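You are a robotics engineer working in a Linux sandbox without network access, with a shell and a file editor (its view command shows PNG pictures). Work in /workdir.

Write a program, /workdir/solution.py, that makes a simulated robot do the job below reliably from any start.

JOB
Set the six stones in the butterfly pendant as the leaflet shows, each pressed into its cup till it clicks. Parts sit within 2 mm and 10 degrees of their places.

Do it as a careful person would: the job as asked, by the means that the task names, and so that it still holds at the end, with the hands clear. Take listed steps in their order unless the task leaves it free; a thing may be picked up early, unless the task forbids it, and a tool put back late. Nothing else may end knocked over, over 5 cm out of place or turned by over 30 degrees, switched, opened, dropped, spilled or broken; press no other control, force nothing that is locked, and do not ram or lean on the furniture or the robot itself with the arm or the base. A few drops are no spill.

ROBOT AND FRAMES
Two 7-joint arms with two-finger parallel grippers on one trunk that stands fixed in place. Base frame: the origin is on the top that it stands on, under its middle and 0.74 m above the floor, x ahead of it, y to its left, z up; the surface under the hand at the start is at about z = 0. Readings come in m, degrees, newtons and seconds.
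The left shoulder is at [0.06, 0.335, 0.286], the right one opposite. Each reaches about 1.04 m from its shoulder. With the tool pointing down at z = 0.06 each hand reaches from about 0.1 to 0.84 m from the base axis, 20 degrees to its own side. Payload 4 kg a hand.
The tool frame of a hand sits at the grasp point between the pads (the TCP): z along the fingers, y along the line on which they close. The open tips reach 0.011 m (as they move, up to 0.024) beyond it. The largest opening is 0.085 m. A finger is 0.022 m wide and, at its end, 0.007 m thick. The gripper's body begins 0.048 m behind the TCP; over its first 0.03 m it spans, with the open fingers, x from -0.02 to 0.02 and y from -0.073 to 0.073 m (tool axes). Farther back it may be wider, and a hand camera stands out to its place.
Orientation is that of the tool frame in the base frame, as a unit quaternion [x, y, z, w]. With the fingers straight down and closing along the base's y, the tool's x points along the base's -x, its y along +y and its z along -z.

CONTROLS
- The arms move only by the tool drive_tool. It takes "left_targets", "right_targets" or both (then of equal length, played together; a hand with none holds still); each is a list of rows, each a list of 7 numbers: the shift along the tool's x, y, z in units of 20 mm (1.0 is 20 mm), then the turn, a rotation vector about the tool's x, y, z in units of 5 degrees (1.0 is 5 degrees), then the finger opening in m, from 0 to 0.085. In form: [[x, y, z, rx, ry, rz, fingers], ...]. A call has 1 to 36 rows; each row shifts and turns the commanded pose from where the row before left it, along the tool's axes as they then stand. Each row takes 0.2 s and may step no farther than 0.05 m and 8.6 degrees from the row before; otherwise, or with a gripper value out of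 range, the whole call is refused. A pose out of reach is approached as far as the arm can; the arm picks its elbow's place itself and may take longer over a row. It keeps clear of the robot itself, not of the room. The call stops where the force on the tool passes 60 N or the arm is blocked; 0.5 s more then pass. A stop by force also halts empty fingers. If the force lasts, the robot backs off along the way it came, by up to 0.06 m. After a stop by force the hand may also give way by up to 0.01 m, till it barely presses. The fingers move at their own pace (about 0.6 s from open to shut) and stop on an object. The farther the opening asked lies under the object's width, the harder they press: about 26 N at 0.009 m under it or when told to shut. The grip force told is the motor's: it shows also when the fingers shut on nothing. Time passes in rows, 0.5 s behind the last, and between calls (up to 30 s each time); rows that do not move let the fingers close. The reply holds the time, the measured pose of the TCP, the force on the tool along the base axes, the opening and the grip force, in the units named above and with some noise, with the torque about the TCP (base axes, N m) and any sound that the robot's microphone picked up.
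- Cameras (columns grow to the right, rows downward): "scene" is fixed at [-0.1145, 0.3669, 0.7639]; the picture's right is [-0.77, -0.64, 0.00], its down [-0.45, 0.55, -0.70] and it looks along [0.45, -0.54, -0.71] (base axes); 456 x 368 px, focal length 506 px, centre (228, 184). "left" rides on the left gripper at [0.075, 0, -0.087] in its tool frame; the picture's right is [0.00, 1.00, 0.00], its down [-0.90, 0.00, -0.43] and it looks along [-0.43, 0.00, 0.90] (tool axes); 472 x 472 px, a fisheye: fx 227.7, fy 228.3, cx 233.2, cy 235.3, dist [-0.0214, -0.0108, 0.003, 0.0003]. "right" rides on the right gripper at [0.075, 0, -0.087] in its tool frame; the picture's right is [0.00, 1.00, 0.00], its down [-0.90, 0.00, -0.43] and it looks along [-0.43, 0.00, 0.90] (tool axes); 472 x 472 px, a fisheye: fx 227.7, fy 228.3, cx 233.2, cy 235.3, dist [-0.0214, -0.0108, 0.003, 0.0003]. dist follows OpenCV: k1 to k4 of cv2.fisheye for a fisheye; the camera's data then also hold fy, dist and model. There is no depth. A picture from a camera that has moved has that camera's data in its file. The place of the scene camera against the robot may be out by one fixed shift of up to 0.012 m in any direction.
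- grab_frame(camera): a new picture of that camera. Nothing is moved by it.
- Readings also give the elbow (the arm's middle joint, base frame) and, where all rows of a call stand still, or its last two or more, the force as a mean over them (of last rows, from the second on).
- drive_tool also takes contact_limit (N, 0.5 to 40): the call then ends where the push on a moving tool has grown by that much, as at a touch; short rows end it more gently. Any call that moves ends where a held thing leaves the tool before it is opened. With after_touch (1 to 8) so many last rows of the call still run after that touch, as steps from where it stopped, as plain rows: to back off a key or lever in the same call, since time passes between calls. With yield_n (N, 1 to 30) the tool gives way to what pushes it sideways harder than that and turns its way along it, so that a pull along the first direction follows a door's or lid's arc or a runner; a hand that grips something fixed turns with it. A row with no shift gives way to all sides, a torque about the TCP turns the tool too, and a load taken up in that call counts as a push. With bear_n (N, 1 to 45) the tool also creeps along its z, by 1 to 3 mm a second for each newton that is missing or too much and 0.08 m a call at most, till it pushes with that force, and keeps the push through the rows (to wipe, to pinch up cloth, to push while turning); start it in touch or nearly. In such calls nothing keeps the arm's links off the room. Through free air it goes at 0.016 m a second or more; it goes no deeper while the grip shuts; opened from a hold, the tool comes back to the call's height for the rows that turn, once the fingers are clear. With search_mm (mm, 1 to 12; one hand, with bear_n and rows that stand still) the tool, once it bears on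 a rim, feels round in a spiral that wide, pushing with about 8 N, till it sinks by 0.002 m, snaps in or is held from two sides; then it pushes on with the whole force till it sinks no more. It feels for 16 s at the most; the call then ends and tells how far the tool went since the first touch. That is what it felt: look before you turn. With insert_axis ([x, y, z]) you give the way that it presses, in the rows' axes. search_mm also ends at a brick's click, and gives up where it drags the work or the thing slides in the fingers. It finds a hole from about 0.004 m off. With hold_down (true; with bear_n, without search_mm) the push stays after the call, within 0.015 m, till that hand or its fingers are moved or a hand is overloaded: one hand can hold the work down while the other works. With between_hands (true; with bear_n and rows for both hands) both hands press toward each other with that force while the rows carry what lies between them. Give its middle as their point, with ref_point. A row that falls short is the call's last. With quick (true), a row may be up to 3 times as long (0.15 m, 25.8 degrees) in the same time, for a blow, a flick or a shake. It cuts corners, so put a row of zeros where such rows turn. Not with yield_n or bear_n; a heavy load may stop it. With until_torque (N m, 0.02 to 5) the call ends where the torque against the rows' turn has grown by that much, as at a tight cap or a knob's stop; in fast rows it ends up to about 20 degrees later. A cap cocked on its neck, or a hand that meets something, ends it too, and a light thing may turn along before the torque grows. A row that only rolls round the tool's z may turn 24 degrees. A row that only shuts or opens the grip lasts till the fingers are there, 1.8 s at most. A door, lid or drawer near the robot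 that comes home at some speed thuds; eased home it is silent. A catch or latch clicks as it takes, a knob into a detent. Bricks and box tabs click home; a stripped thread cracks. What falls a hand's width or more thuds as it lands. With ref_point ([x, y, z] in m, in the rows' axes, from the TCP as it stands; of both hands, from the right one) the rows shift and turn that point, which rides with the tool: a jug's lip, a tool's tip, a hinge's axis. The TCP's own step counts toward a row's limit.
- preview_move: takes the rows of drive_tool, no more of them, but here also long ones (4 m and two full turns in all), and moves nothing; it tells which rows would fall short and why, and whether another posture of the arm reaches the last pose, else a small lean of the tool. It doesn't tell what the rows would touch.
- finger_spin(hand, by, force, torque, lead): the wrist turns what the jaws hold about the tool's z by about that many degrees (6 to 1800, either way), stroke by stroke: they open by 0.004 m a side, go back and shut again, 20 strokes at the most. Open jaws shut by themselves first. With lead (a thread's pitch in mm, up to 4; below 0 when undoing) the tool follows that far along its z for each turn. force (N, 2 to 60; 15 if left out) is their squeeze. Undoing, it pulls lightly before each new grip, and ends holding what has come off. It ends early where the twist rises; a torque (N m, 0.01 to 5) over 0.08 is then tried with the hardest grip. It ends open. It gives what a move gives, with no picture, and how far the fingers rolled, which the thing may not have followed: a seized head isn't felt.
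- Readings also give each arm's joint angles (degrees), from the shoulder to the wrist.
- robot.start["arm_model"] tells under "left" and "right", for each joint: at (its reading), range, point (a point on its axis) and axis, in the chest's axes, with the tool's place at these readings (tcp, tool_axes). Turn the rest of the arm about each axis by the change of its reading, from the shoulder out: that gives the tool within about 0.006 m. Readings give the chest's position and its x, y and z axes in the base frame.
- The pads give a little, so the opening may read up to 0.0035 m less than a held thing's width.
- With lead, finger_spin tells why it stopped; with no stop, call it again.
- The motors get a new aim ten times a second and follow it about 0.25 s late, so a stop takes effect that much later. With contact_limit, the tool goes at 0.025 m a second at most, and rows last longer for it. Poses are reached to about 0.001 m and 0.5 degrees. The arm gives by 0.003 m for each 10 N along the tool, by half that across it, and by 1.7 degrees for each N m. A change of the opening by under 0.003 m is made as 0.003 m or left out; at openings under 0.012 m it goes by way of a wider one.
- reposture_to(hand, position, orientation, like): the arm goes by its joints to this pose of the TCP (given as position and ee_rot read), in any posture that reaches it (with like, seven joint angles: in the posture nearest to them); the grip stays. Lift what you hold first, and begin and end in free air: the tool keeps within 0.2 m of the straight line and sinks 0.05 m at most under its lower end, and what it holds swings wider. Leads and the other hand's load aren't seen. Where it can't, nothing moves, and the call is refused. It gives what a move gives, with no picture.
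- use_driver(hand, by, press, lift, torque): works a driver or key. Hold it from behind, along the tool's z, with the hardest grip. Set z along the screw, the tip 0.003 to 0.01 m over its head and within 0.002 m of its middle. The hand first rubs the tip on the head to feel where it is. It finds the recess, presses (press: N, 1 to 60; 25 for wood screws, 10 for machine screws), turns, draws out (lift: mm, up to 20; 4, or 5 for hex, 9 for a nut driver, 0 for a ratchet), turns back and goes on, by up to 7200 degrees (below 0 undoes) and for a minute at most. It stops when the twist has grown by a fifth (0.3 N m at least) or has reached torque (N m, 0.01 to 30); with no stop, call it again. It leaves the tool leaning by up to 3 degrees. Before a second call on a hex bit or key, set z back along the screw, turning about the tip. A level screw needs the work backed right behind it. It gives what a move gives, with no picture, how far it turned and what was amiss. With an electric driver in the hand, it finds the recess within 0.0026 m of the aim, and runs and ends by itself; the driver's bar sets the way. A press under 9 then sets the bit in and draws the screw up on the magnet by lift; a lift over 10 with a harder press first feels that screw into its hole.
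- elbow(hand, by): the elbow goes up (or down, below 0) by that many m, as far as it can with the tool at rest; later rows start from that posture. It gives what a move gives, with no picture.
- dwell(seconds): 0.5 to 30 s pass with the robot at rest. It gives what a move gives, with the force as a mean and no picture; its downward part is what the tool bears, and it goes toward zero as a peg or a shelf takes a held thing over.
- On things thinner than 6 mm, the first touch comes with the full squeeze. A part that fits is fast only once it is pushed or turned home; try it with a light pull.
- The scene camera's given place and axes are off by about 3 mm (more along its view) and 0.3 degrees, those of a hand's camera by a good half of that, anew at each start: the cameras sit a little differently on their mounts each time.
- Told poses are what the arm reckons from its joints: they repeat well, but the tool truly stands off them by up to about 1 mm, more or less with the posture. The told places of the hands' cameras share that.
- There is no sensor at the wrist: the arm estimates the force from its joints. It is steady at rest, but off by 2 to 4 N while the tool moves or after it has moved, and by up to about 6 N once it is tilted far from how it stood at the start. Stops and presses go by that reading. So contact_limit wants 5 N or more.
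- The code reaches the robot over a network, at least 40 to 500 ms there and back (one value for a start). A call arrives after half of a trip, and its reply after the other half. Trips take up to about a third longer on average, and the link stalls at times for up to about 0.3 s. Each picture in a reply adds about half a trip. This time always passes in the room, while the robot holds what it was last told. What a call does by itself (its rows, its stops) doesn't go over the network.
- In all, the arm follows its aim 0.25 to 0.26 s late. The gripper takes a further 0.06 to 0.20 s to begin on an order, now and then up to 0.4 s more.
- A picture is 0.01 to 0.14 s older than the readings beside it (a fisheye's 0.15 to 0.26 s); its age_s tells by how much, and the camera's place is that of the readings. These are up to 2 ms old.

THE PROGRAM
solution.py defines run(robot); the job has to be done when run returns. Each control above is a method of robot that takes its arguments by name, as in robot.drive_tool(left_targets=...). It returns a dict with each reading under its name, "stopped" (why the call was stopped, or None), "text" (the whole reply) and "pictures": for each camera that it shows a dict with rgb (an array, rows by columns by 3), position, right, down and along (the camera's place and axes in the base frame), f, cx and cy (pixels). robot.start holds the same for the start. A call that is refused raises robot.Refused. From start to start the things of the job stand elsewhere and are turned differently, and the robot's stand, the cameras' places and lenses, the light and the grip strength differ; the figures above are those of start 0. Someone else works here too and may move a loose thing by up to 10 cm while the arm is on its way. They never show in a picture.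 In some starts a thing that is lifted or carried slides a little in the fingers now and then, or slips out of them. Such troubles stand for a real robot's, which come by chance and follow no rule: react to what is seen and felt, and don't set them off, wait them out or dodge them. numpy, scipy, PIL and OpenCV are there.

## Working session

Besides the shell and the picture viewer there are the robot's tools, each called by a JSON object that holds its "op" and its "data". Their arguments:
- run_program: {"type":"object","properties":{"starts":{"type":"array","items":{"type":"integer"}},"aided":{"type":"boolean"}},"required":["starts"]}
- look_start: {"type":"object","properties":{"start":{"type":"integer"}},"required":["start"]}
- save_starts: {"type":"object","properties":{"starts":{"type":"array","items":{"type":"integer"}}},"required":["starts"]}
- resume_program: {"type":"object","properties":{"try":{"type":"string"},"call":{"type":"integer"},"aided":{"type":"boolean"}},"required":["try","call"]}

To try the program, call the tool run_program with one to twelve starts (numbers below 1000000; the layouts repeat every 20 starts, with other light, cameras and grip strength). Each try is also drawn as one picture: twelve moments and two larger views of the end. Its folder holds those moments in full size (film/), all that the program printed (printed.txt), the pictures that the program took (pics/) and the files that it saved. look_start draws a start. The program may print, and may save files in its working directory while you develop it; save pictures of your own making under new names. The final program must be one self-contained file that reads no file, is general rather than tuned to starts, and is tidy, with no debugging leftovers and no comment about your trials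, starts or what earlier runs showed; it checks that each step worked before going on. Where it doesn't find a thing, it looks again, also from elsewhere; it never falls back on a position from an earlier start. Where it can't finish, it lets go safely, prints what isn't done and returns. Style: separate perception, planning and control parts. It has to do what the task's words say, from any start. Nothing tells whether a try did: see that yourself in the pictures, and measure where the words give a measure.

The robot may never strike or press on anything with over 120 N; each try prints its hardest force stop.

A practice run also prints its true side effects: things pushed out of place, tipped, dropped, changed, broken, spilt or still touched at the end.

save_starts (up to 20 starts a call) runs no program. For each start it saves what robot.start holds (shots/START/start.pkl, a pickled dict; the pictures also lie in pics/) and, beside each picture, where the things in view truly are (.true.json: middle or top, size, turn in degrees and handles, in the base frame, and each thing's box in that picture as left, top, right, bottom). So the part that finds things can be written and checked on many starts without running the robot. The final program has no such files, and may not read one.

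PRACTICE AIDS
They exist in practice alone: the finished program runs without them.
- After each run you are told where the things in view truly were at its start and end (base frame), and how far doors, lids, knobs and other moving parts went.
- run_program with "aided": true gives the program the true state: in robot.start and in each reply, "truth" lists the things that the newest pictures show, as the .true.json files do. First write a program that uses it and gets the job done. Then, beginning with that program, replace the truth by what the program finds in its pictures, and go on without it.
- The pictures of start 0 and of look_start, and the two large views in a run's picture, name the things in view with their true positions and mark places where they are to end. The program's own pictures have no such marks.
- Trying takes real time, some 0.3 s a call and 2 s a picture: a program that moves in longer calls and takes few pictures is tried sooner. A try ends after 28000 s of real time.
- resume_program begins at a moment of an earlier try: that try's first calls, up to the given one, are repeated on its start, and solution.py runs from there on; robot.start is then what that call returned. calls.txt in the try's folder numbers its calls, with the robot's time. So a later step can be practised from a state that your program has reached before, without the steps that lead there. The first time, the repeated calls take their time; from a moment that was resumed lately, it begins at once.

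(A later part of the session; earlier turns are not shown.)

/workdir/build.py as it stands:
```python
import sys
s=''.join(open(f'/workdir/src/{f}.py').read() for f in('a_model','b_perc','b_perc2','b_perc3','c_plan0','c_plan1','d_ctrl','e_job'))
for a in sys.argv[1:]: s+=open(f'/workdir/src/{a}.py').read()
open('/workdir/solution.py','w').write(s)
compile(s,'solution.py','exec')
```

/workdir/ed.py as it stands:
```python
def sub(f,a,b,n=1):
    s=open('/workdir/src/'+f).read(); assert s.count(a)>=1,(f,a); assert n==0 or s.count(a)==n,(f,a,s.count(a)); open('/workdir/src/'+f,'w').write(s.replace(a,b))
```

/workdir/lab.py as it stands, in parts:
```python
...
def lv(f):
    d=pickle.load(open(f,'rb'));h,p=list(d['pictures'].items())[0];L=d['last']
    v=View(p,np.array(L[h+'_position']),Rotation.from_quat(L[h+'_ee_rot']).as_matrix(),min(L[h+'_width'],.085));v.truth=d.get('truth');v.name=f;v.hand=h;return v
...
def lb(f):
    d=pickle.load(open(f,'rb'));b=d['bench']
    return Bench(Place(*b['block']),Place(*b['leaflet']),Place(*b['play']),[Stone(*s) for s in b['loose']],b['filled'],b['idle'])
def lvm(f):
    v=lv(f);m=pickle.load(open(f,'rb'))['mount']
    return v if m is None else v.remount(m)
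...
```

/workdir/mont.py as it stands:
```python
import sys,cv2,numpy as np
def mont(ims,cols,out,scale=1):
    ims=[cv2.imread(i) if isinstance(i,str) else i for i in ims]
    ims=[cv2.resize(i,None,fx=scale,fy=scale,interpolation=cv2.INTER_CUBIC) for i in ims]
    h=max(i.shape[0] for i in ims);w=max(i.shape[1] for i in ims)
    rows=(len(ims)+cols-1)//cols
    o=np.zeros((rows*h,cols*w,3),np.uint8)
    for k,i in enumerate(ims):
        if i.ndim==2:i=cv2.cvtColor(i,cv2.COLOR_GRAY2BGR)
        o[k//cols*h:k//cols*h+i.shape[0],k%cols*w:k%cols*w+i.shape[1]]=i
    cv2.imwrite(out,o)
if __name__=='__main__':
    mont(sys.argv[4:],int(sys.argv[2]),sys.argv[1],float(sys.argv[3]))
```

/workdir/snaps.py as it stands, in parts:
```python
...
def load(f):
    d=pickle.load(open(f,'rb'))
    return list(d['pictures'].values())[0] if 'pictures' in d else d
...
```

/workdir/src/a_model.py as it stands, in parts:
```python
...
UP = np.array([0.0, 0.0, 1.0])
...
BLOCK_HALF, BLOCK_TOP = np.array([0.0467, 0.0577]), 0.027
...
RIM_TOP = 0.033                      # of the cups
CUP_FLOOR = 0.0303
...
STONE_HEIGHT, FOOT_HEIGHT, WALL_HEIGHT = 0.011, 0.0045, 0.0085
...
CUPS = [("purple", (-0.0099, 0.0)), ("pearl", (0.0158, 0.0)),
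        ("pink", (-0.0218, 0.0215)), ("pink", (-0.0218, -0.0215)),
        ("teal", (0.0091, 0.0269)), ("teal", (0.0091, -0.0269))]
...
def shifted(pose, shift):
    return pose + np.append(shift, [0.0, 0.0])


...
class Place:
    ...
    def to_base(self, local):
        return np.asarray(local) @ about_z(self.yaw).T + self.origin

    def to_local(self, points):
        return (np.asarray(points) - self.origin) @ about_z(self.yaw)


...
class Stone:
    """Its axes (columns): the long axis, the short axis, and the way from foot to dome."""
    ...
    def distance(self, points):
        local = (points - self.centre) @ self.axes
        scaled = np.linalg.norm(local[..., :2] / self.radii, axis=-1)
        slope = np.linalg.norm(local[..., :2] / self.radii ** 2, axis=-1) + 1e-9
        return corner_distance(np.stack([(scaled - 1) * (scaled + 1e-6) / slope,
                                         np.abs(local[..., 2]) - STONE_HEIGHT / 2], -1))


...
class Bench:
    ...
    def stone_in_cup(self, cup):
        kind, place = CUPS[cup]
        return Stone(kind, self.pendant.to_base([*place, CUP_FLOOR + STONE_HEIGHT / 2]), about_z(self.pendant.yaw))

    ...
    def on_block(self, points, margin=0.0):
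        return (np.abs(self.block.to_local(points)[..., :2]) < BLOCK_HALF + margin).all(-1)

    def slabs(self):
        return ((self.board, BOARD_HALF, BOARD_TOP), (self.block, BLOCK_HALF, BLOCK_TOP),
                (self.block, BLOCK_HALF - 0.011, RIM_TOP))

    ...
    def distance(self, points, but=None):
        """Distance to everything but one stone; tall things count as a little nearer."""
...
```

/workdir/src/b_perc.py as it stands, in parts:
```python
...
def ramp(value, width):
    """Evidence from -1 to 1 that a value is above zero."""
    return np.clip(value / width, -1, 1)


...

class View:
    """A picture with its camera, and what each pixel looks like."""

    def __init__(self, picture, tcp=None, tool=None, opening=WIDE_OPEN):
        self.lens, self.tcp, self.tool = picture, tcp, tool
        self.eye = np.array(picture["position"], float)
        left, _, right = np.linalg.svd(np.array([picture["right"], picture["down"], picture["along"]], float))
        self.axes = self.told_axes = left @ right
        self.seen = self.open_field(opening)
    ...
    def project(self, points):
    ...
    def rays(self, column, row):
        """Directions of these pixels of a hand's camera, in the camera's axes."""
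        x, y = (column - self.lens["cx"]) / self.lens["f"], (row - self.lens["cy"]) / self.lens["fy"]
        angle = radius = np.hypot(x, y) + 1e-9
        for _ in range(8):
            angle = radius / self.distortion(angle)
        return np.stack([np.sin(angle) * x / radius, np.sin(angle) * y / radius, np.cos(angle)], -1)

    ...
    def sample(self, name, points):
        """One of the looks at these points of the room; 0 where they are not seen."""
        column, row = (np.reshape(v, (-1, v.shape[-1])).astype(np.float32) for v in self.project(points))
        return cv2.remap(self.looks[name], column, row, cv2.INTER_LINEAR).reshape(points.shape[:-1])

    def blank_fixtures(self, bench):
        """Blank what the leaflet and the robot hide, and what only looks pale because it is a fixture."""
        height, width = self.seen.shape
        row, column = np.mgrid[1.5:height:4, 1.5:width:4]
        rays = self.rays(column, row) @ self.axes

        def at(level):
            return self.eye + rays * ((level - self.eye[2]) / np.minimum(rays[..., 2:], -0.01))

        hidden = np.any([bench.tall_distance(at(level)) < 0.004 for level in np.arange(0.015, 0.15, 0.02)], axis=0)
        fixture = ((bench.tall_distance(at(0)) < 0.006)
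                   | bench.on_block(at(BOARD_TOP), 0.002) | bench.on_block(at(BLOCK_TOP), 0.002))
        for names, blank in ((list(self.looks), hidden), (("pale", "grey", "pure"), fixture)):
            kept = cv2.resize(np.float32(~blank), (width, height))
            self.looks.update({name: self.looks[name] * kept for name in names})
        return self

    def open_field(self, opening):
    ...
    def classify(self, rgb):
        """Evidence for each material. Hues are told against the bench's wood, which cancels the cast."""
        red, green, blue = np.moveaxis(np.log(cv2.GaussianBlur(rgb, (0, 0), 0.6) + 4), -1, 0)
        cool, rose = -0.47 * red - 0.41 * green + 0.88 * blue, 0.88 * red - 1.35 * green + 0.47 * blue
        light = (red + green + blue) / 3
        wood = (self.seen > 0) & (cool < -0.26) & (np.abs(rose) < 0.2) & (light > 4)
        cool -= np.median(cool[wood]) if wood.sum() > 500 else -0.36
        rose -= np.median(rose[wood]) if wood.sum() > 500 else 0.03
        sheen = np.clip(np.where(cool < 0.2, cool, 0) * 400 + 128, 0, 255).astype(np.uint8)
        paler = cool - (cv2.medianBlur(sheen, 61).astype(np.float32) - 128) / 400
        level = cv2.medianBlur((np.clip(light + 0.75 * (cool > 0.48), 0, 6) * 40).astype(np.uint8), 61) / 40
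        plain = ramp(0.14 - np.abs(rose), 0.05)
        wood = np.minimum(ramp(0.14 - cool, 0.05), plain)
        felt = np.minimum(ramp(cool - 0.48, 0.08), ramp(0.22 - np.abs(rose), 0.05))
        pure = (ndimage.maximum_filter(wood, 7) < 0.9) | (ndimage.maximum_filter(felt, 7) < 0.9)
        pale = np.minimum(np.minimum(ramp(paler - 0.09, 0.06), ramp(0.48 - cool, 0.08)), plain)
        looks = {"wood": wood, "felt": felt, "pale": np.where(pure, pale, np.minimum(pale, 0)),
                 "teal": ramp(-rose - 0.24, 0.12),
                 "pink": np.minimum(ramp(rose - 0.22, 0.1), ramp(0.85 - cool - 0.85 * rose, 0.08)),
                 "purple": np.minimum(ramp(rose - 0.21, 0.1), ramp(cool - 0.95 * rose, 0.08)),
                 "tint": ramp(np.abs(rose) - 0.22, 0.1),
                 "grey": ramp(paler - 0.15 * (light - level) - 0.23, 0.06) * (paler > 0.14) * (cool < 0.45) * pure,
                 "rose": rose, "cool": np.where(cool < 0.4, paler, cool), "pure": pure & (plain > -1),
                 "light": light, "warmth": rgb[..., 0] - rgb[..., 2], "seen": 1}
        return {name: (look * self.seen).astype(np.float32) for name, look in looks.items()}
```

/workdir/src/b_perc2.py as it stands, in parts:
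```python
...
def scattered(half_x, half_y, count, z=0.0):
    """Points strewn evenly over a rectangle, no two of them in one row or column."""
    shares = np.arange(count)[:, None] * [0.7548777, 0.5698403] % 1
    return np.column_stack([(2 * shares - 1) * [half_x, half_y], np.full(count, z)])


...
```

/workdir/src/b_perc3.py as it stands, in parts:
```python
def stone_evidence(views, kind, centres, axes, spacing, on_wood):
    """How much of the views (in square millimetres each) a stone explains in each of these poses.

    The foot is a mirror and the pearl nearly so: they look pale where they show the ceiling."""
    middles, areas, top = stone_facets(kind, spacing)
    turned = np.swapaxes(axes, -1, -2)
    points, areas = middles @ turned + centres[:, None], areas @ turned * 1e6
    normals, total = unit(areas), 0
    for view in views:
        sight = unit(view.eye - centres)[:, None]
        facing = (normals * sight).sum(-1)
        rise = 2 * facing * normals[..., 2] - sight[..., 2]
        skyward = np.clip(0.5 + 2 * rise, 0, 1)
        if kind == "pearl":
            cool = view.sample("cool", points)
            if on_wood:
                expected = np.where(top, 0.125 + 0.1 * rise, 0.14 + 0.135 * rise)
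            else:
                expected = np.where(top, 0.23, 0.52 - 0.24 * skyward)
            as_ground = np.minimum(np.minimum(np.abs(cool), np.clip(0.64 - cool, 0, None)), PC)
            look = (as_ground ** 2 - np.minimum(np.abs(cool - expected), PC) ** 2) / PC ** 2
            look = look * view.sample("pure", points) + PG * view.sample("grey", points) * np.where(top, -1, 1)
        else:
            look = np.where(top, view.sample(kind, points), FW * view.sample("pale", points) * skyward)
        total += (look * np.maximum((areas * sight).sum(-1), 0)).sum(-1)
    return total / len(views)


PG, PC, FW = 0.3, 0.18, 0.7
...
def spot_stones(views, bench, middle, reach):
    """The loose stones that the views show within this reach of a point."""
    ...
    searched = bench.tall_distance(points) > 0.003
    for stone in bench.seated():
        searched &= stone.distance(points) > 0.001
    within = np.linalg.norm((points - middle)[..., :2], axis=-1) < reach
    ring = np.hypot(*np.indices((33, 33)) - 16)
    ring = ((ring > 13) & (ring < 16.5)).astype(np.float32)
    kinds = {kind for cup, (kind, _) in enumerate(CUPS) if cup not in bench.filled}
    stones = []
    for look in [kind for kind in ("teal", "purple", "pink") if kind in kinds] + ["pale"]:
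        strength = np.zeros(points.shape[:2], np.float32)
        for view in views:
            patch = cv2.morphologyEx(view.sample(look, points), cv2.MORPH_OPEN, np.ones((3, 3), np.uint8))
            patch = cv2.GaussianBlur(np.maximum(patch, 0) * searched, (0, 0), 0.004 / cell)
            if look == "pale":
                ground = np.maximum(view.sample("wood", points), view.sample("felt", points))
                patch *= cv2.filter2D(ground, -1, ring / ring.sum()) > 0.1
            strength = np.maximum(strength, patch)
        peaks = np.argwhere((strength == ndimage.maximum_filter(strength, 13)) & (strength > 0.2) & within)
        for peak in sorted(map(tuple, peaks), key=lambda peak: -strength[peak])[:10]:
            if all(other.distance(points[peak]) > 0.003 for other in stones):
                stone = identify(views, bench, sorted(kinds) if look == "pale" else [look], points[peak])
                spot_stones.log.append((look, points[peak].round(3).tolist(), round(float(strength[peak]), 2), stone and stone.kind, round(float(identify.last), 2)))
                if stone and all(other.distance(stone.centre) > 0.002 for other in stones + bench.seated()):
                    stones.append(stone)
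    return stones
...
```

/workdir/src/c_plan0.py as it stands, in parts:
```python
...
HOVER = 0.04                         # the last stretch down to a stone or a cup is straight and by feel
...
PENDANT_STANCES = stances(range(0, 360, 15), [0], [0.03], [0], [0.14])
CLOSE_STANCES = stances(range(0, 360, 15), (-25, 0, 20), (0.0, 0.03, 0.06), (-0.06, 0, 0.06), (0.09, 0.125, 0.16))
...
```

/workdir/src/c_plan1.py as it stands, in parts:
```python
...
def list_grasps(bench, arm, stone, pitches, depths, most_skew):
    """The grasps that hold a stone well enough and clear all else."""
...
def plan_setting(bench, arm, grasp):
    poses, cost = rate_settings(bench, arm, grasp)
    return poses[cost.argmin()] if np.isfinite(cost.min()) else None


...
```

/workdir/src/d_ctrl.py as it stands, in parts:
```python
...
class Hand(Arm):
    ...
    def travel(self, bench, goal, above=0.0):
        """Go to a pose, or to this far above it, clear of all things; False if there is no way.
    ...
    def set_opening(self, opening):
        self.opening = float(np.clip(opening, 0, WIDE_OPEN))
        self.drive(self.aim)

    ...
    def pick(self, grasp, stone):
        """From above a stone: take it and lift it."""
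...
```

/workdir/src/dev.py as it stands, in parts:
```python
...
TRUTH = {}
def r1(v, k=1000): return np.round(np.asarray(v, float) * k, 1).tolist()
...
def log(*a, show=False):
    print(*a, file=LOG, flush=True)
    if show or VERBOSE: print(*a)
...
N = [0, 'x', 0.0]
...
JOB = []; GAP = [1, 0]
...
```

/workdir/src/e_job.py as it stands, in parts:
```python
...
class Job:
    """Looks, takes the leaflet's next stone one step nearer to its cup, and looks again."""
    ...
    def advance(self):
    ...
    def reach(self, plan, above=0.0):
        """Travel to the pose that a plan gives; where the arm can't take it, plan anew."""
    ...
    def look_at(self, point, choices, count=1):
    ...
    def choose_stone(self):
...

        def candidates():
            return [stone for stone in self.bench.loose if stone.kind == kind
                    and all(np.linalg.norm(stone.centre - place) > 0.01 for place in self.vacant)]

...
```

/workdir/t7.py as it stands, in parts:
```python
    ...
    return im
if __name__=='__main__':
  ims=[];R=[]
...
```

```bash
cd /workdir && cat > t23.py <<'E'
from lab import *
for r in sorted(glob.glob('runs/01[56]_start*'))[::2]:
  for f in sorted(glob.glob(r+'/snap_*inspect*')):
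    b=lb(f)
    if b.filled!=[0,1]: continue
    v=lvm(f)
    rgb=v.lens['rgb'].astype(np.float32)
    R,G,B=np.moveaxis(np.log(cv2.GaussianBlur(rgb,(0,0),.6)+4),-1,0)
    v.looks['c']=np.float32(-0.47*R-0.41*G+0.88*B);v.looks['r']=np.float32(.88*R-1.35*G+.47*B)
    def q(P): 
        return ' '.join(f"{np.percentile(v.sample(n,P[None])[0],10):5.2f}..{np.percentile(v.sample(n,P[None])[0],90):5.2f}" for n in('c','r','light'))
    pe=b.stone_in_cup(1).centre+scattered(.003,.003,60,.004)
    si=np.concatenate([b.stone_in_cup(i).centre+scattered(.005,.005,60,-.005) for i in (2,3,4,5)])
    s=scattered(.044,.055,600,.027);s=s[(abs(s[:,0])>.037)|(abs(s[:,1])>.049)]
    print(r[9:].ljust(8),'pearl',q(pe),'| silver',q(si),'| block',q(b.block.to_base(s)))
    if f==sorted(glob.glob(r+'/snap_*inspect*'))[6]:break
E
python3 t23.py
```

```text
start0   pearl -0.15..-0.10  0.04.. 0.05  4.91.. 5.17 | silver -0.02..-0.02  0.02.. 0.02  5.39.. 5.47 | block -0.24..-0.12  0.10.. 0.14  3.90.. 4.70
start0   pearl -0.10..-0.03  0.02.. 0.04  5.34.. 5.51 | silver -0.02..-0.01  0.01.. 0.02  5.10.. 5.50 | block -0.23..-0.12  0.09.. 0.16  4.16.. 4.92
start2   pearl -0.13..-0.09  0.02.. 0.03  5.00.. 5.24 | silver -0.01.. 0.00 -0.00.. 0.00  5.44.. 5.56 | block -0.22..-0.12  0.08.. 0.12  4.02.. 4.60
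start2   pearl -0.09..-0.01 -0.01.. 0.02  5.41.. 5.55 | silver -0.03.. 0.00 -0.01.. 0.00  5.02.. 5.56 | block -0.22..-0.11  0.08.. 0.13  4.16.. 4.88
start5   pearl -0.12..-0.08  0.02.. 0.03  4.77.. 5.01 | silver  0.02.. 0.03 -0.01..-0.00  5.26.. 5.48 | block -0.21..-0.08  0.07.. 0.12  3.68.. 4.43
start5   pearl -0.07..-0.02 -0.00.. 0.02  5.16.. 5.43 | silver  0.02.. 0.04 -0.02..-0.00  4.89.. 5.39 | block -0.19..-0.08  0.07.. 0.13  3.91.. 4.63
start10  pearl -0.14..-0.11  0.03.. 0.05  5.02.. 5.25 | silver -0.00.. 0.00 -0.00.. 0.00  5.55.. 5.56 | block -0.21..-0.11  0.09.. 0.13  3.95.. 4.75
start10  pearl -0.09..-0.01 -0.01.. 0.03  5.36.. 5.55 | silver -0.02.. 0.00 -0.00.. 0.02  5.08.. 5.56 | block -0.23..-0.11  0.09.. 0.16  4.13.. 4.87
start12  pearl -0.13..-0.10  0.06.. 0.07  4.90.. 5.12 | silver  0.00.. 0.02 -0.02.. 0.02  5.42.. 5.55 | block -0.23..-0.11  0.12.. 0.17  3.80.. 4.61
start12  pearl -0.09..-0.01 -0.00.. 0.05  5.32.. 5.55 | silver -0.00.. 0.02  0.00.. 0.03  5.20.. 5.56 | block -0.19..-0.11  0.12.. 0.17  4.27.. 4.86
start15  pearl -0.11..-0.01 -0.01.. 0.02  5.46.. 5.55 | silver -0.06.. 0.00 -0.00.. 0.04  5.13.. 5.56 | block -0.27..-0.16  0.11.. 0.18  4.46.. 5.00
start15  pearl -0.15..-0.08  0.02.. 0.05  5.21.. 5.47 | silver -0.10.. 0.00 -0.00.. 0.05  4.63.. 5.55 | block -0.21..-0.15  0.11.. 0.15  4.50.. 4.76
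start19  pearl -0.21..-0.15  0.06.. 0.09  5.12.. 5.37 | silver -0.14..-0.10  0.05.. 0.08  4.72.. 5.37 | block -0.37..-0.23  0.15.. 0.22  3.94.. 4.56
start19  pearl -0.24..-0.19  0.07.. 0.10  5.05.. 5.31 | silver -0.19..-0.05 -0.02.. 0.09  4.42.. 5.53 | block -0.30..-0.24  0.15.. 0.19  4.20.. 4.51
start9   pearl -0.19..-0.14  0.04.. 0.07  4.70.. 5.00 | silver -0.04.. 0.00 -0.00.. 0.01  5.23.. 5.42 | block -0.26..-0.15  0.11.. 0.15  3.73.. 4.44
start9   pearl -0.13..-0.06  0.01.. 0.04  5.15.. 5.38 | silver -0.06..-0.02  0.01.. 0.03  4.82.. 5.38 | block -0.28..-0.15  0.11.. 0.18  3.85.. 4.64
```

```bash
cd /workdir && cp -r src old/src3 && python3 - <<'E'
import pickle,glob
d=pickle.load(open(sorted(glob.glob('runs/016_start15/snap_*examinepink*'))[0],'rb'))
print([t for t in d['truth'] if 'pink' in t['name']])
E
cat > src/x3.py <<'E'

def truth_of(name):
    T = [t for t in TRUTH['last'] if name in t['name']]
    return T[0] if T else None
def run(robot):
    j = Job(robot); JOB.append(j)
    rng = np.random.default_rng(int(abs(robot.start['right_position'][0] * 1e4 + robot.start['left_position'][1] * 1e6)))
    while not (j.bench and j.bench.filled):
        try: j.advance()
        except Setback as e: print(e); j.surveyed = False
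    b = j.bench; where = [s for s in b.loose if s.kind == 'pearl'][0].centre
    for i in range(7):
        try:
            h = j.hand
            b.loose = [s for s in b.loose if s.kind != 'pearl'] + [Stone('pearl', where)]
            N[1] = f'close{i}'
            views = j.look_at(where, CLOSE_STANCES, 3)
            t = truth_of('pearl'); where = np.array(t['centre']) - UP * 0.0005
            print(i, r1(b.block.to_local(where)), t['tilt'])
            if i == 6: break
            s = Stone('pearl', where); b.loose[-1] = s
            G = list_grasps(b, h, s, np.arange(-24, 25, 8), np.arange(-0.002, 0.004, 0.001), 90)
            if not G: print('no grasp'); break
            g = G[0]; h.set_opening(0.02)
            assert h.travel(b, g.pose, HOVER)
            h.pick(g, s); b.loose.pop()
            off = rng.normal(0, [0.009, 0.009] if i % 2 else [0.014, 0.022])
            pose = j.reach(lambda: shifted(plan_setting(b, h, replace(g, held=Stone('pearl', np.array([0, 0, 0.0225])))), [*off, 0]), HOVER)
            h.set_opening(0.03); h.grasp = None
            N[1] = f'pend{i + 1}'
            j.look_at(b.block.origin + UP * RIM_TOP, PENDANT_STANCES, 2)
            where = np.array(truth_of('pearl')['centre'])
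        except Setback as e: print(e)
E
python3 build.py dev x3
```

```text
[{'name': 'pink wing stone', 'centre': [0.121, 0.046, 0.01], 'size': [0.018, 0.018, 0.011], 'yaw': -135.0, 'tilt': 60, 'foot_top_z': [-0.004, 0.024]}, {'name': 'pink wing stone', 'centre': [0.153, -0.27, 0.017], 'size': [0.018, 0.018, 0.011], 'yaw': -175.0, 'tilt': 0, 'foot_top_z': [0.011, 0.022]}]
```

{"op": "run_program", "data": {"starts": [1,9,19,12], "aided": true}}

```text
start 1: the program ran to its end; ended at 397 s after 245 calls; force stops 0; side effects: none; picture: runs/017_start1/film.png
truly, at the start (base frame, m): purple oval stone middle [0.303, -0.072, 0.017], turned -10.0 degrees; cream pearl stone middle [0.147, 0.066, 0.017], turned 3.0 degrees; teal wing stone middle [0.245, -0.037, 0.017], turned -144.0 degrees; teal wing stone middle [0.315, 0.038, 0.017], turned 91.0 degrees; pink wing stone middle [0.197, 0.253, 0.017], turned 111.0 degrees; pink wing stone middle [0.232, -0.247, 0.006], turned -127.0 degrees; pendant leaflet middle [0.473, -0.017, 0.133], turned -82.0 degrees; butterfly pendant middle [0.236, 0.035, 0.03], turned -90.0 degrees; blue project board middle [0.23, 0.035, 0.016], turned -90.0 degrees; blue thread cone middle [0.607, 0.355, 0.038], turned 90.0 degrees; brass wire reel middle [0.595, -0.345, 0.015], turned 90.0 degrees; orange thread cone middle [0.59, 0.413, 0.038], turned 90.0 degrees
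truly, at the end (base frame, m): purple oval stone middle [0.225, 0.035, 0.036], turned -90.0 degrees; cream pearl stone middle [0.263, 0.024, 0.033], turned 142.0 degrees; teal wing stone middle [0.171, -0.074, 0.017], turned -142.0 degrees; teal wing stone middle [0.315, 0.038, 0.017], turned 91.0 degrees; pink wing stone middle [0.197, 0.253, 0.017], turned 111.0 degrees; pink wing stone middle [0.232, -0.247, 0.006], turned -127.0 degrees; butterfly pendant middle [0.236, 0.035, 0.03], turned -90.0 degrees; blue project board middle [0.23, 0.035, 0.016], turned -90.0 degrees; pendant leaflet middle [0.473, -0.017, 0.133], turned -82.0 degrees; beeswax cake middle [0.485, 0.56, 0.007], turned 90.0 degrees; orange thread cone middle [0.59, 0.413, 0.038], turned 90.0 degrees; ribbon reel middle [0.58, 0.555, 0.011], turned 90.0 degrees; blue thread cone middle [0.607, 0.355, 0.038], turned 90.0 degrees
0 [-87.8, 30.5, 16.5] 0
1 [7.3, -27.4, 35.5] 90
2 [28.3, -11.3, 32.5] 90
no grasp

start 9: the program ran to its end; ended at 876 s after 480 calls; force stops 0; side effects: none; picture: runs/017_start9/film.png
truly, at the start (base frame, m): purple oval stone middle [0.372, -0.157, 0.017], turned -139.0 degrees; cream pearl stone middle [0.302, -0.058, 0.017], turned -9.0 degrees; teal wing stone middle [0.409, -0.037, 0.017], turned 132.0 degrees; teal wing stone middle [0.395, 0.059, 0.017], turned -121.0 degrees; pink wing stone middle [0.234, 0.063, 0.017], turned 3.0 degrees; pink wing stone middle [0.156, -0.144, 0.006], turned -57.0 degrees; butterfly pendant middle [0.336, 0.035, 0.03], turned -90.0 degrees; pendant leaflet middle [0.595, 0.094, 0.133], turned -95.0 degrees; blue project board middle [0.33, 0.035, 0.016], turned -90.0 degrees
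truly, at the end (base frame, m): purple oval stone middle [0.326, 0.035, 0.036], turned 90.0 degrees; cream pearl stone middle [0.355, 0.189, 0.017], turned 126.0 degrees; teal wing stone middle [0.409, -0.037, 0.017], turned 132.0 degrees; teal wing stone middle [0.395, 0.059, 0.017], turned -121.0 degrees; pink wing stone middle [0.234, 0.063, 0.017], turned 3.0 degrees; pink wing stone middle [0.156, -0.144, 0.006], turned -57.0 degrees; butterfly pendant middle [0.337, 0.035, 0.03], turned -90.0 degrees; blue project board middle [0.33, 0.035, 0.016], turned -90.0 degrees; pendant leaflet middle [0.595, 0.094, 0.133], turned -95.0 degrees; beeswax cake middle [0.585, 0.56, 0.007], turned 90.0 degrees; ribbon reel middle [0.68, 0.555, 0.011], turned 90.0 degrees; green thread cone middle [0.705, 0.47, 0.038], turned 90.0 degrees
the right hand didn't arrive (stopped (right hand): the held thing left the tool; the commanded pose is now the measured one)
0 [-32.6, -93.0, 16.5] 0
1 [-44.6, 10.0, 32.5] 144
2 [22.4, -3.0, 38.5] 90
3 [91.4, 65.0, 16.5] 90
4 [-18.6, 53.0, 32.5] 90
5 [90.3, -351.0, 5.5] 90
6 [20.5, 154.0, 16.5] 90

start 19: the program ran to its end; ended at 740 s after 430 calls; force stops 0; side effects: none; picture: runs/017_start19/film.png
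truly, at the start (base frame, m): purple oval stone middle [0.31, -0.134, 0.017], turned -39.0 degrees; cream pearl stone middle [0.203, 0.147, 0.017], turned -117.0 degrees; teal wing stone middle [0.361, 0.142, 0.017], turned -33.0 degrees; teal wing stone middle [0.389, 0.214, 0.011], turned -99.0 degrees; pink wing stone middle [0.184, 0.263, 0.01], turned 138.0 degrees; pink wing stone middle [0.173, -0.217, 0.006], turned -95.0 degrees; pendant leaflet middle [0.523, -0.07, 0.133], turned -93.0 degrees; butterfly pendant middle [0.286, 0.035, 0.03], turned -90.0 degrees; blue project board middle [0.28, 0.035, 0.016], turned -90.0 degrees
truly, at the end (base frame, m): purple oval stone middle [0.276, 0.035, 0.036], turned -89.0 degrees; cream pearl stone middle [0.396, 0.197, 0.006], turned 95.0 degrees; teal wing stone middle [0.361, 0.142, 0.017], turned -33.0 degrees; teal wing stone middle [0.389, 0.214, 0.011], turned -99.0 degrees; pink wing stone middle [0.184, 0.263, 0.01], turned 138.0 degrees; pink wing stone middle [0.173, -0.217, 0.006], turned -95.0 degrees; blue thread cone middle [0.657, 0.355, 0.038], turned 90.0 degrees; orange thread cone middle [0.64, 0.413, 0.038], turned 90.0 degrees; butterfly pendant middle [0.287, 0.035, 0.03], turned -90.0 degrees; blue project board middle [0.28, 0.035, 0.016], turned -90.0 degrees; green thread cone middle [0.655, 0.47, 0.038], turned 90.0 degrees; beeswax cake middle [0.535, 0.56, 0.007], turned 90.0 degrees; pendant leaflet middle [0.523, -0.07, 0.133], turned -93.0 degrees; ribbon reel middle [0.63, 0.555, 0.011], turned 90.0 degrees
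0 [-80.8, 111.9, 16.5] 0
1 [25.1, 52.6, 32.5] 0
2 [95.9, 0.5, 16.5] 92
3 [102.1, 56.5, 5.5] 90
4 [12.8, -85.3, 16.5] 90
5 [-10.9, 53.7, 32.5] 90
6 [112.3, 161.4, 5.5] 90

start 12: the program ran to its end; ended at 1013 s after 554 calls; force stops 0; side effects: none; picture: runs/017_start12/film.png
truly, at the start (base frame, m): purple oval stone middle [0.284, -0.169, 0.017], turned -170.0 degrees; cream pearl stone middle [0.206, 0.012, 0.017], turned 120.0 degrees; teal wing stone middle [0.386, -0.064, 0.013], turned -103.0 degrees; teal wing stone middle [0.309, 0.01, 0.017], turned -60.0 degrees; pink wing stone middle [0.211, -0.063, 0.017], turned -32.0 degrees; pink wing stone middle [0.242, -0.253, 0.017], turned -43.0 degrees; brass wire reel middle [0.645, -0.445, 0.015], turned 90.0 degrees; silver wire reel middle [0.63, -0.53, 0.015], turned 90.0 degrees; pendant leaflet middle [0.535, -0.085, 0.133], turned -87.0 degrees; butterfly pendant middle [0.286, -0.065, 0.03], turned -90.0 degrees; steel bench block middle [0.53, -0.61, 0.01], turned 98.0 degrees; blue project board middle [0.28, -0.065, 0.016], turned -90.0 degrees; copper wire reel middle [0.64, -0.615, 0.015], turned 90.0 degrees
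truly, at the end (base frame, m): purple oval stone middle [0.276, -0.066, 0.036], turned -90.0 degrees; cream pearl stone middle [0.427, -0.008, 0.008], turned 100.0 degrees; teal wing stone middle [0.386, -0.064, 0.013], turned -103.0 degrees; teal wing stone middle [0.309, 0.01, 0.017], turned -60.0 degrees; pink wing stone middle [0.211, -0.063, 0.017], turned -32.0 degrees; pink wing stone middle [0.242, -0.253, 0.017], turned -43.0 degrees; butterfly pendant middle [0.287, -0.066, 0.03], turned -90.0 degrees; blue project board middle [0.28, -0.065, 0.016], turned -90.0 degrees; pendant leaflet middle [0.535, -0.085, 0.133], turned -87.0 degrees; steel bench block middle [0.53, -0.61, 0.01], turned 98.0 degrees; silver wire reel middle [0.63, -0.53, 0.015], turned 90.0 degrees; brass wire reel middle [0.645, -0.445, 0.015], turned 90.0 degrees; copper wire reel middle [0.64, -0.615, 0.015], turned 90.0 degrees; beeswax cake middle [0.535, 0.46, 0.007], turned 90.0 degrees
the fingers came up without the purple stone
== change_hands t=260
0 [-79.2, 77.2, 16.5] 0
1 [44.8, -20.7, 32.5] 0
2 [15.8, -21.7, 36.5] 23
3 [42.8, 52.3, 32.5] 90
4 [-6.1, -72.8, 16.5] 144
5 [-29.2, 73.2, 16.5] 0
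6 [141.8, 57.3, 7.5] 29
```

```bash
cd /workdir && cat > t24.py <<'E'
from lab import *
def cases(pat='runs/017_start*'):
  for r in sorted(glob.glob(pat)):
    for i in range(1,7):
        fs=sorted(glob.glob(f'{r}/snap_*_pend{i}_*'))+sorted(glob.glob(f'{r}/snap_*_close{i}_*'))
        if len(fs)<5: continue
        t=[t for t in lv(fs[-1]).truth if 'pearl' in t['name']][0];b=lb(fs[-1]);c=np.array(t['centre'])-UP*.0005
        yield r,i,fs,b,c,t
if __name__=='__main__':
    ims=[]
    for r,i,fs,b,c,t in cases():
        if not b.on_block(c,.002): continue
        for f in fs:
            v=lvm(f);x,y=v.project(c);x0,y0=int(x)-30,int(y)-30
            im=cv2.resize(v.lens['rgb'][max(y0,0):y0+60,max(x0,0):x0+60,::-1],(150,150),interpolation=cv2.INTER_CUBIC)
            if f==fs[0]: cv2.putText(im,f"{r[14:]}.{i} t{t['tilt']}",(3,14),0,0.5,(0,255,255),1)
            ims.append(im)
    mont(ims,10,'v/a.png')
E
python3 t24.py
```

```text
(no output)
```

View /workdir/v/a.png

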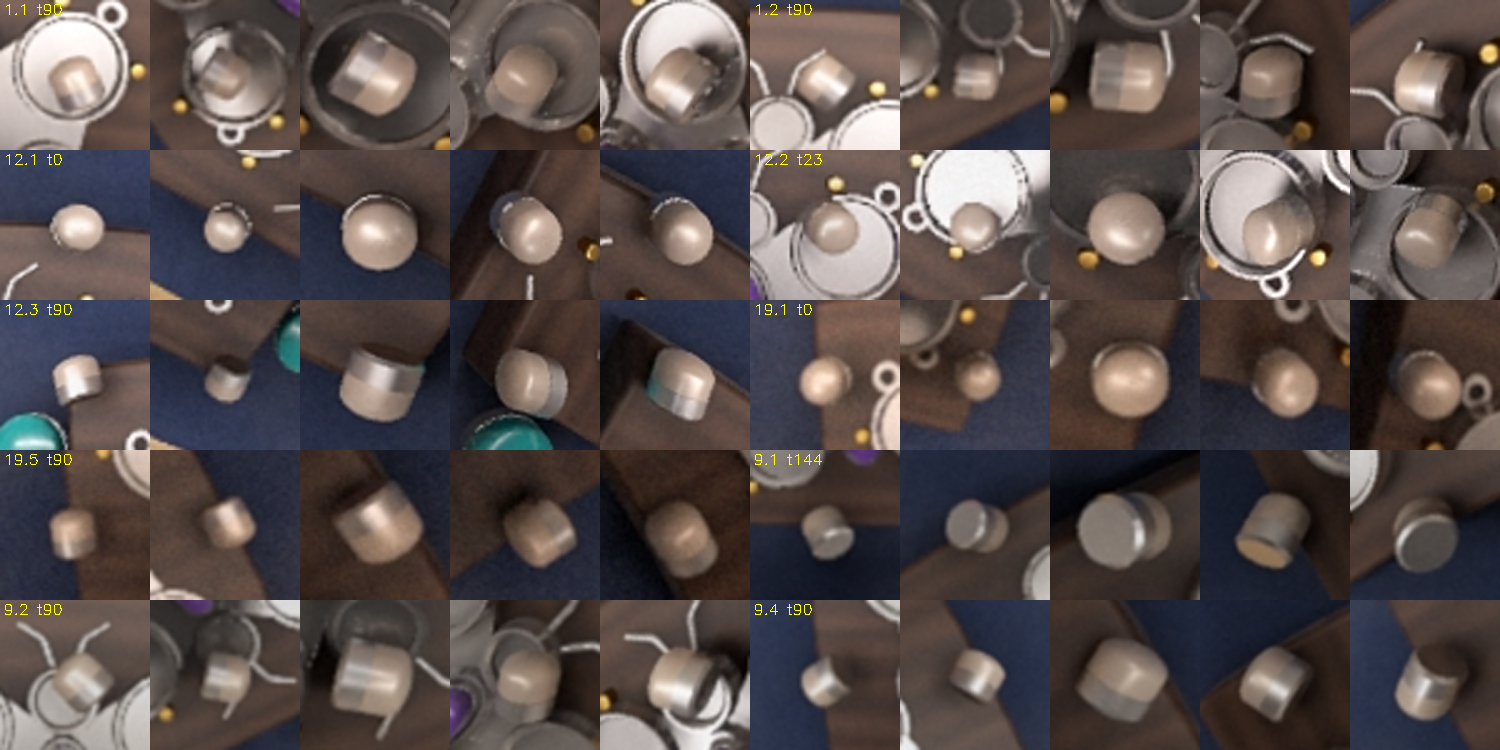

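```bash
cd /workdir && cat > t25.py <<'E'
from t24 import *
def feats(v,b):
    rgb=v.lens['rgb'].astype(np.float32)
    R,G,B=np.moveaxis(np.log(cv2.GaussianBlur(rgb,(0,0),.6)+4),-1,0)
    cool=np.float32(-0.47*R-0.41*G+0.88*B);rose=np.float32(.88*R-1.35*G+.47*B);light=(R+G+B)/3
    v.looks['c']=cool;v.looks['r']=rose
    si=np.concatenate([b.stone_in_cup(i).centre+scattered(.005,.005,60,-.005) for i in (2,3,4,5)])
    s=scattered(.044,.055,600,.027);s=b.block.to_base(s[(abs(s[:,0])>.037)|(abs(s[:,1])>.049)])
    def med(n,P):
        ok=v.sample('seen',P[None])[0]>.99;return np.median(v.sample(n,P[None])[0][ok])
    dark=cv2.medianBlur(np.uint8(np.clip(light,0,6)*40),61)/40
    return cool-med('c',si),rose-med('r',si),light-med('light',s),light-dark,med('c',s)-med('c',si),med('r',s)-med('r',si)
ims=[]
for r,i,fs,b,c,t in cases():
    if not b.on_block(c,.002): continue
    for f in (fs[1],fs[2],fs[4]):
        v=lvm(f);x,y=v.project(c);x0,y0=int(x)-40,int(y)-40
        C,Ro,L,L2,bc,br=feats(v,b)
        cr=lambda im:cv2.resize(np.uint8(np.clip(im,0,255))[max(y0,0):y0+80,max(x0,0):x0+80],(130,130))
        g=lambda a:cv2.applyColorMap(cr(a),cv2.COLORMAP_JET)
        ims+=[cr(v.lens['rgb'][...,::-1]),g(200+C*700),g(60+Ro*1000),g(60+L*130)]
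mont(ims,12,'v/a.png')
E
python3 t25.py
```

```text
(no output)
```

View /workdir/v/a.png

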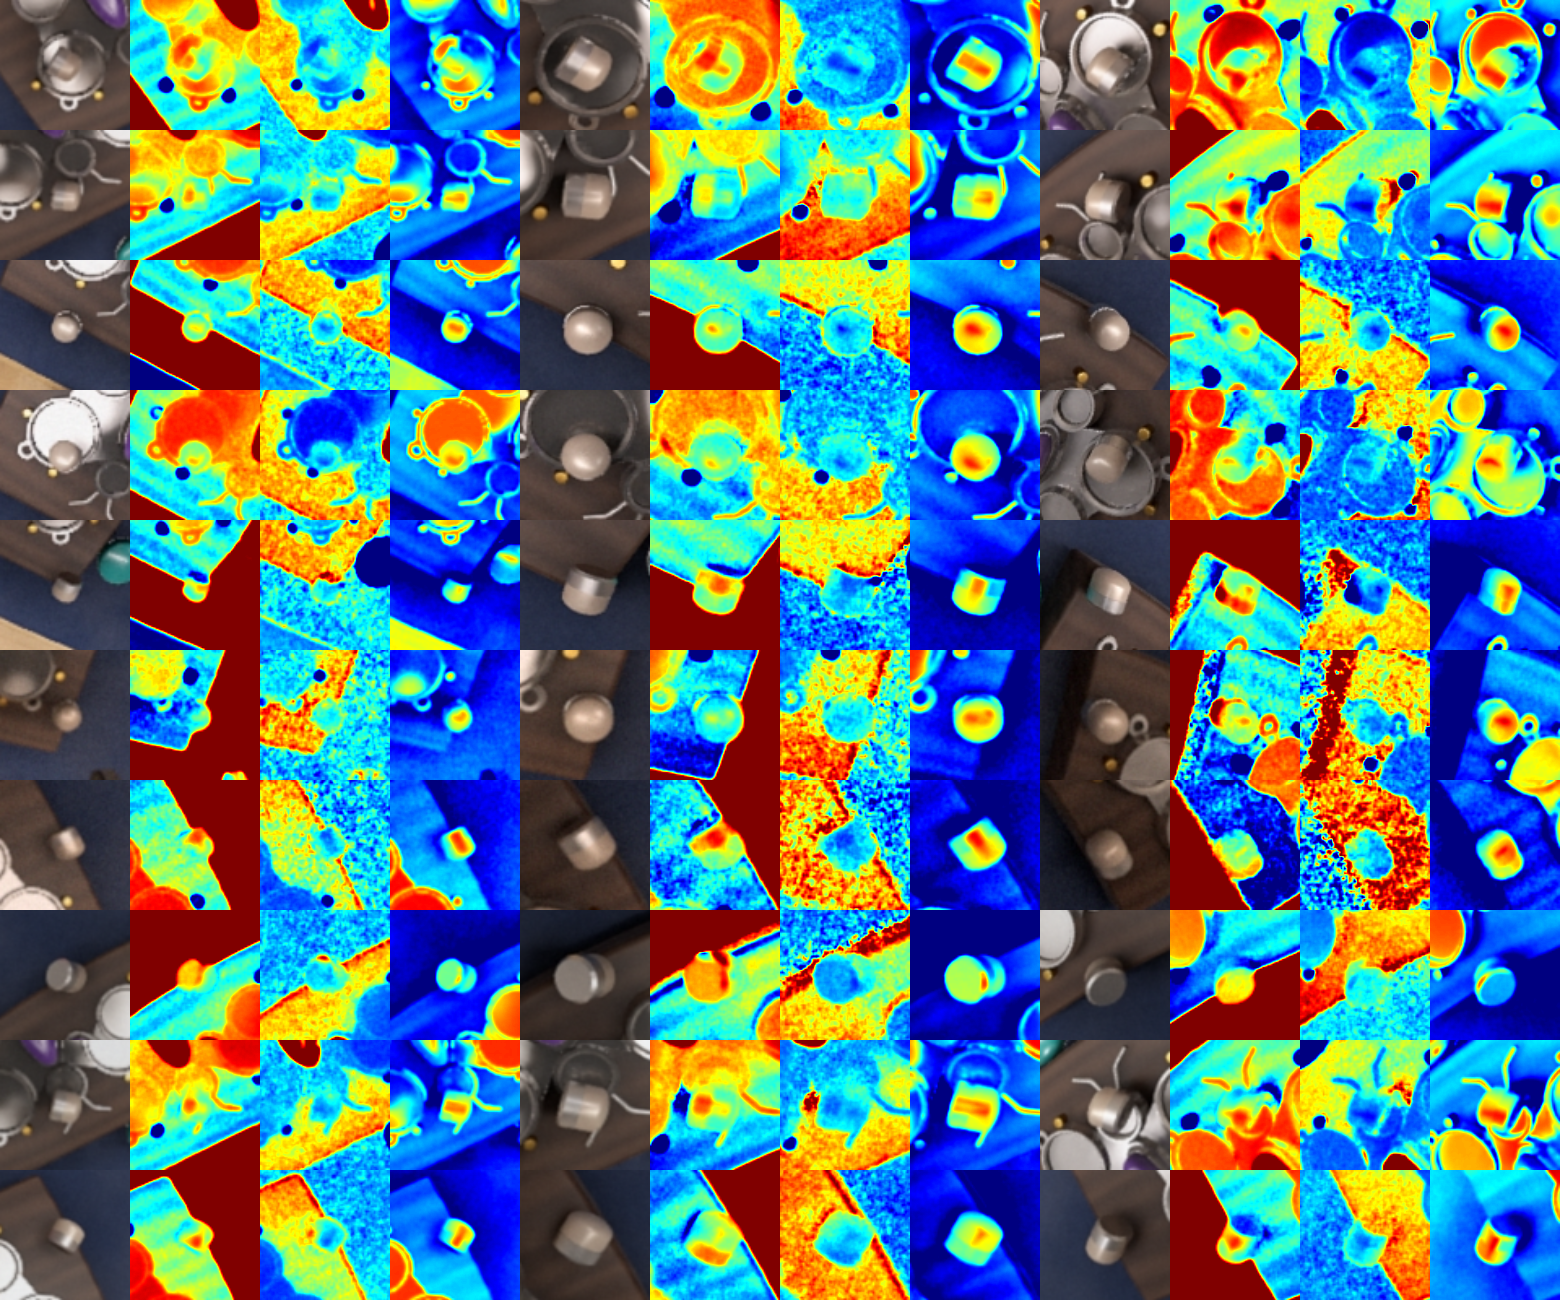

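```bash
cd /workdir && python3 - <<'E'
from ed import sub
sub('b_perc.py','''        for names, blank in ((list(self.looks), hidden), (("pale", "grey", "pure"), fixture)):
            kept = cv2.resize(np.float32(~blank), (width, height))
            self.looks.update({name: self.looks[name] * kept for name in names})
        return self
''','''        self.looks.update(self.classify_on_block(bench, enlarged(bench.cup_distance(at(CUP_FLOOR))),
                                                 enlarged(bench.on_block(at(BLOCK_TOP))) > 0.9))
        for names, blank in ((list(self.looks), hidden), (("pale", "grey", "pure"), fixture),
                             (("cream", "silver"), ~fixture)):
            self.looks.update({name: self.looks[name] * enlarged(~blank) for name in names})
        return self

    def classify_on_block(self, bench, from_cups, on_block):
        """Evidence for the pearl's top and foot on the block: lighter than its wood, and warmer than the pendant."""
        hue, rose, light = (self.looks[name] for name in ("hue", "rose", "light"))
        plain = self.looks["tint"] < 0
        pendant, wood = plain & (from_cups < 0), plain & on_block & (from_cups > 0.006)
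        if min(pendant.sum(), wood.sum()) < 400 or np.linalg.norm(self.eye - bench.block.origin) > 0.26:
            return {"cream": 0 * hue, "silver": 0 * hue}
        warmer = np.median(hue[pendant]) - hue
        lighter = light - np.median(light[wood]) - K1 * (rose - np.median(rose[pendant]))
        lit = np.minimum(ramp(lighter - K2, 0.2), ramp(0.2 - np.abs(warmer - 0.1), 0.05))
        cream, off_pendant = ramp(warmer - K3, 0.04), from_cups > 0.006
        return {"cream": np.minimum(lit, np.where(off_pendant, np.maximum(cream, K4), cream)) * plain,
                "silver": np.minimum(lit, np.where(off_pendant, np.maximum(-cream, K4), -cream)) * (off_pendant | (cream > 0)) * plain}
''')
sub('b_perc.py','''        def at(level):
            return self.eye + rays * ((level - self.eye[2]) / np.minimum(rays[..., 2:], -0.01))
''','''        def at(level):
            return self.eye + rays * ((level - self.eye[2]) / np.minimum(rays[..., 2:], -0.01))

        def enlarged(values):
            return cv2.resize(np.float32(values), (width, height))
''')
sub('b_perc.py','"rose": rose, "cool"','"hue": cool, "rose": rose, "cool"')
sub('b_perc.py','class View:','K1, K2, K3, K4 = 3, 0.2, 0.06, 0.3\nclass View:')
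sub('a_model.py','''    def slabs(self):''','''    def cup_distance(self, points):
        """Level distance to the nearest cup's opening."""
        level = points * [1, 1, 0] + UP * (CUP_FLOOR + STONE_HEIGHT / 2)
        return np.min([self.stone_in_cup(cup).distance(level) for cup in range(len(CUPS))], axis=0)

    def slabs(self):''')
sub('b_perc3.py','''np.where(top, -1, 1)
''','''np.where(top, -1, 1)
            look += np.where(top, view.sample("cream", points), FW * view.sample("silver", points) * skyward)
''')
sub('b_perc3.py','''    for look in [kind for kind in ("teal", "purple", "pink") if kind in kinds] + ["pale"]:''','''    looks = {kind: [kind] for kind in ("teal", "purple", "pink") if kind in kinds} | {"pale": sorted(kinds)}
    for look, candidates in (looks | ({"cream": ["pearl"]} if "pearl" in kinds else {})).items():''')
sub('b_perc3.py','sorted(kinds) if look == "pale" else [look]','candidates')
E
cat > t26.py <<'E'
from t24 import *
ims=[]
for r,i,fs,b,c,t in cases():
    if not b.on_block(c,.002): continue
    b.loose=[s for s in b.loose if s.kind!='pearl']
    V=[lvm(f).blank_fixtures(b) for f in fs]
    for name,vs,mid,reach in(('pend',V[:2],b.block.origin,.08),('close',V[2:],c,.045)):
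        spot_stones.log.clear();R=[s for s in spot_stones(vs,b,mid,reach) if s.kind=='pearl']
        print(r[9:],i,name,'true tilt',t['tilt'],[(np.round((s.centre-c)*1e3,1).tolist(),round(s.tilt)) for s in R],[(l[0],l[2],l[4]) for l in spot_stones.log if l[0] in('cream','pale')])
    for v in (V[0],V[1],V[2],V[4]):
        x,y=v.project(c);x0,y0=int(x)-50,int(y)-50
        cr=lambda im:cv2.resize(np.uint8(np.clip(im,0,255))[max(y0,0):y0+100,max(x0,0):x0+100],(150,150))
        ims+=[cr(v.lens['rgb'][...,::-1]),cr(np.dstack([128+127*v.looks['silver'],128+127*v.looks['cream'],128+127*v.looks['cream']]))]
mont(ims,8,'v/a.png')
E
python3 t26.py
```

```text
start1 1 pend true tilt 90 [] [('cream', 0.24, 0.22)]
start1 1 close true tilt 90 [] [('cream', 0.25, 0.29)]
start1 2 pend true tilt 90 [] []
start1 2 close true tilt 90 [] [('cream', 0.25, 0.34)]
start12 1 pend true tilt 0 [] [('pale', 0.56, 0.35)]
start12 1 close true tilt 0 [([0.3, 0.0, 0.0], 0)] [('pale', 0.37, -0.31), ('cream', 0.29, 0.47)]
start12 2 pend true tilt 23 [] []
start12 2 close true tilt 23 [([0.4, -0.7, -0.7], 0)] [('cream', 0.43, 0.55)]
start12 3 pend true tilt 90 [([0.2, 0.8, 0.5], 90)] [('cream', 0.2, 0.54)]
start12 3 close true tilt 90 [([0.1, 0.8, 0.5], 90)] [('cream', 0.24, 0.47)]
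start19 1 pend true tilt 0 [([-0.3, 1.3, 0.5], 90)] [('cream', 0.37, 0.47)]
start19 1 close true tilt 0 [([-0.3, 0.5, 0.0], 0)] [('pale', 0.23, -0.28), ('cream', 0.47, 0.47)]
start19 5 pend true tilt 90 [([-1.0, 1.7, 0.5], 90)] [('pale', 0.28, 0.17), ('cream', 0.21, 0.55)]
start19 5 close true tilt 90 [([-0.8, 0.5, 2.6], 20)] [('pale', 0.67, -0.47), ('cream', 0.34, 0.43)]
start9 1 pend true tilt 144 [] [('pale', 0.73, 0.34)]
start9 1 close true tilt 144 [] [('pale', 0.42, 0.34), ('pale', 0.35, -0.44)]
start9 2 pend true tilt 90 [] []
start9 2 close true tilt 90 [] [('cream', 0.38, 0.34)]
start9 4 pend true tilt 90 [] []
start9 4 close true tilt 90 [([-0.3, -0.0, 0.5], 90)] [('pale', 0.53, -0.51), ('cream', 0.26, 0.44)]
```

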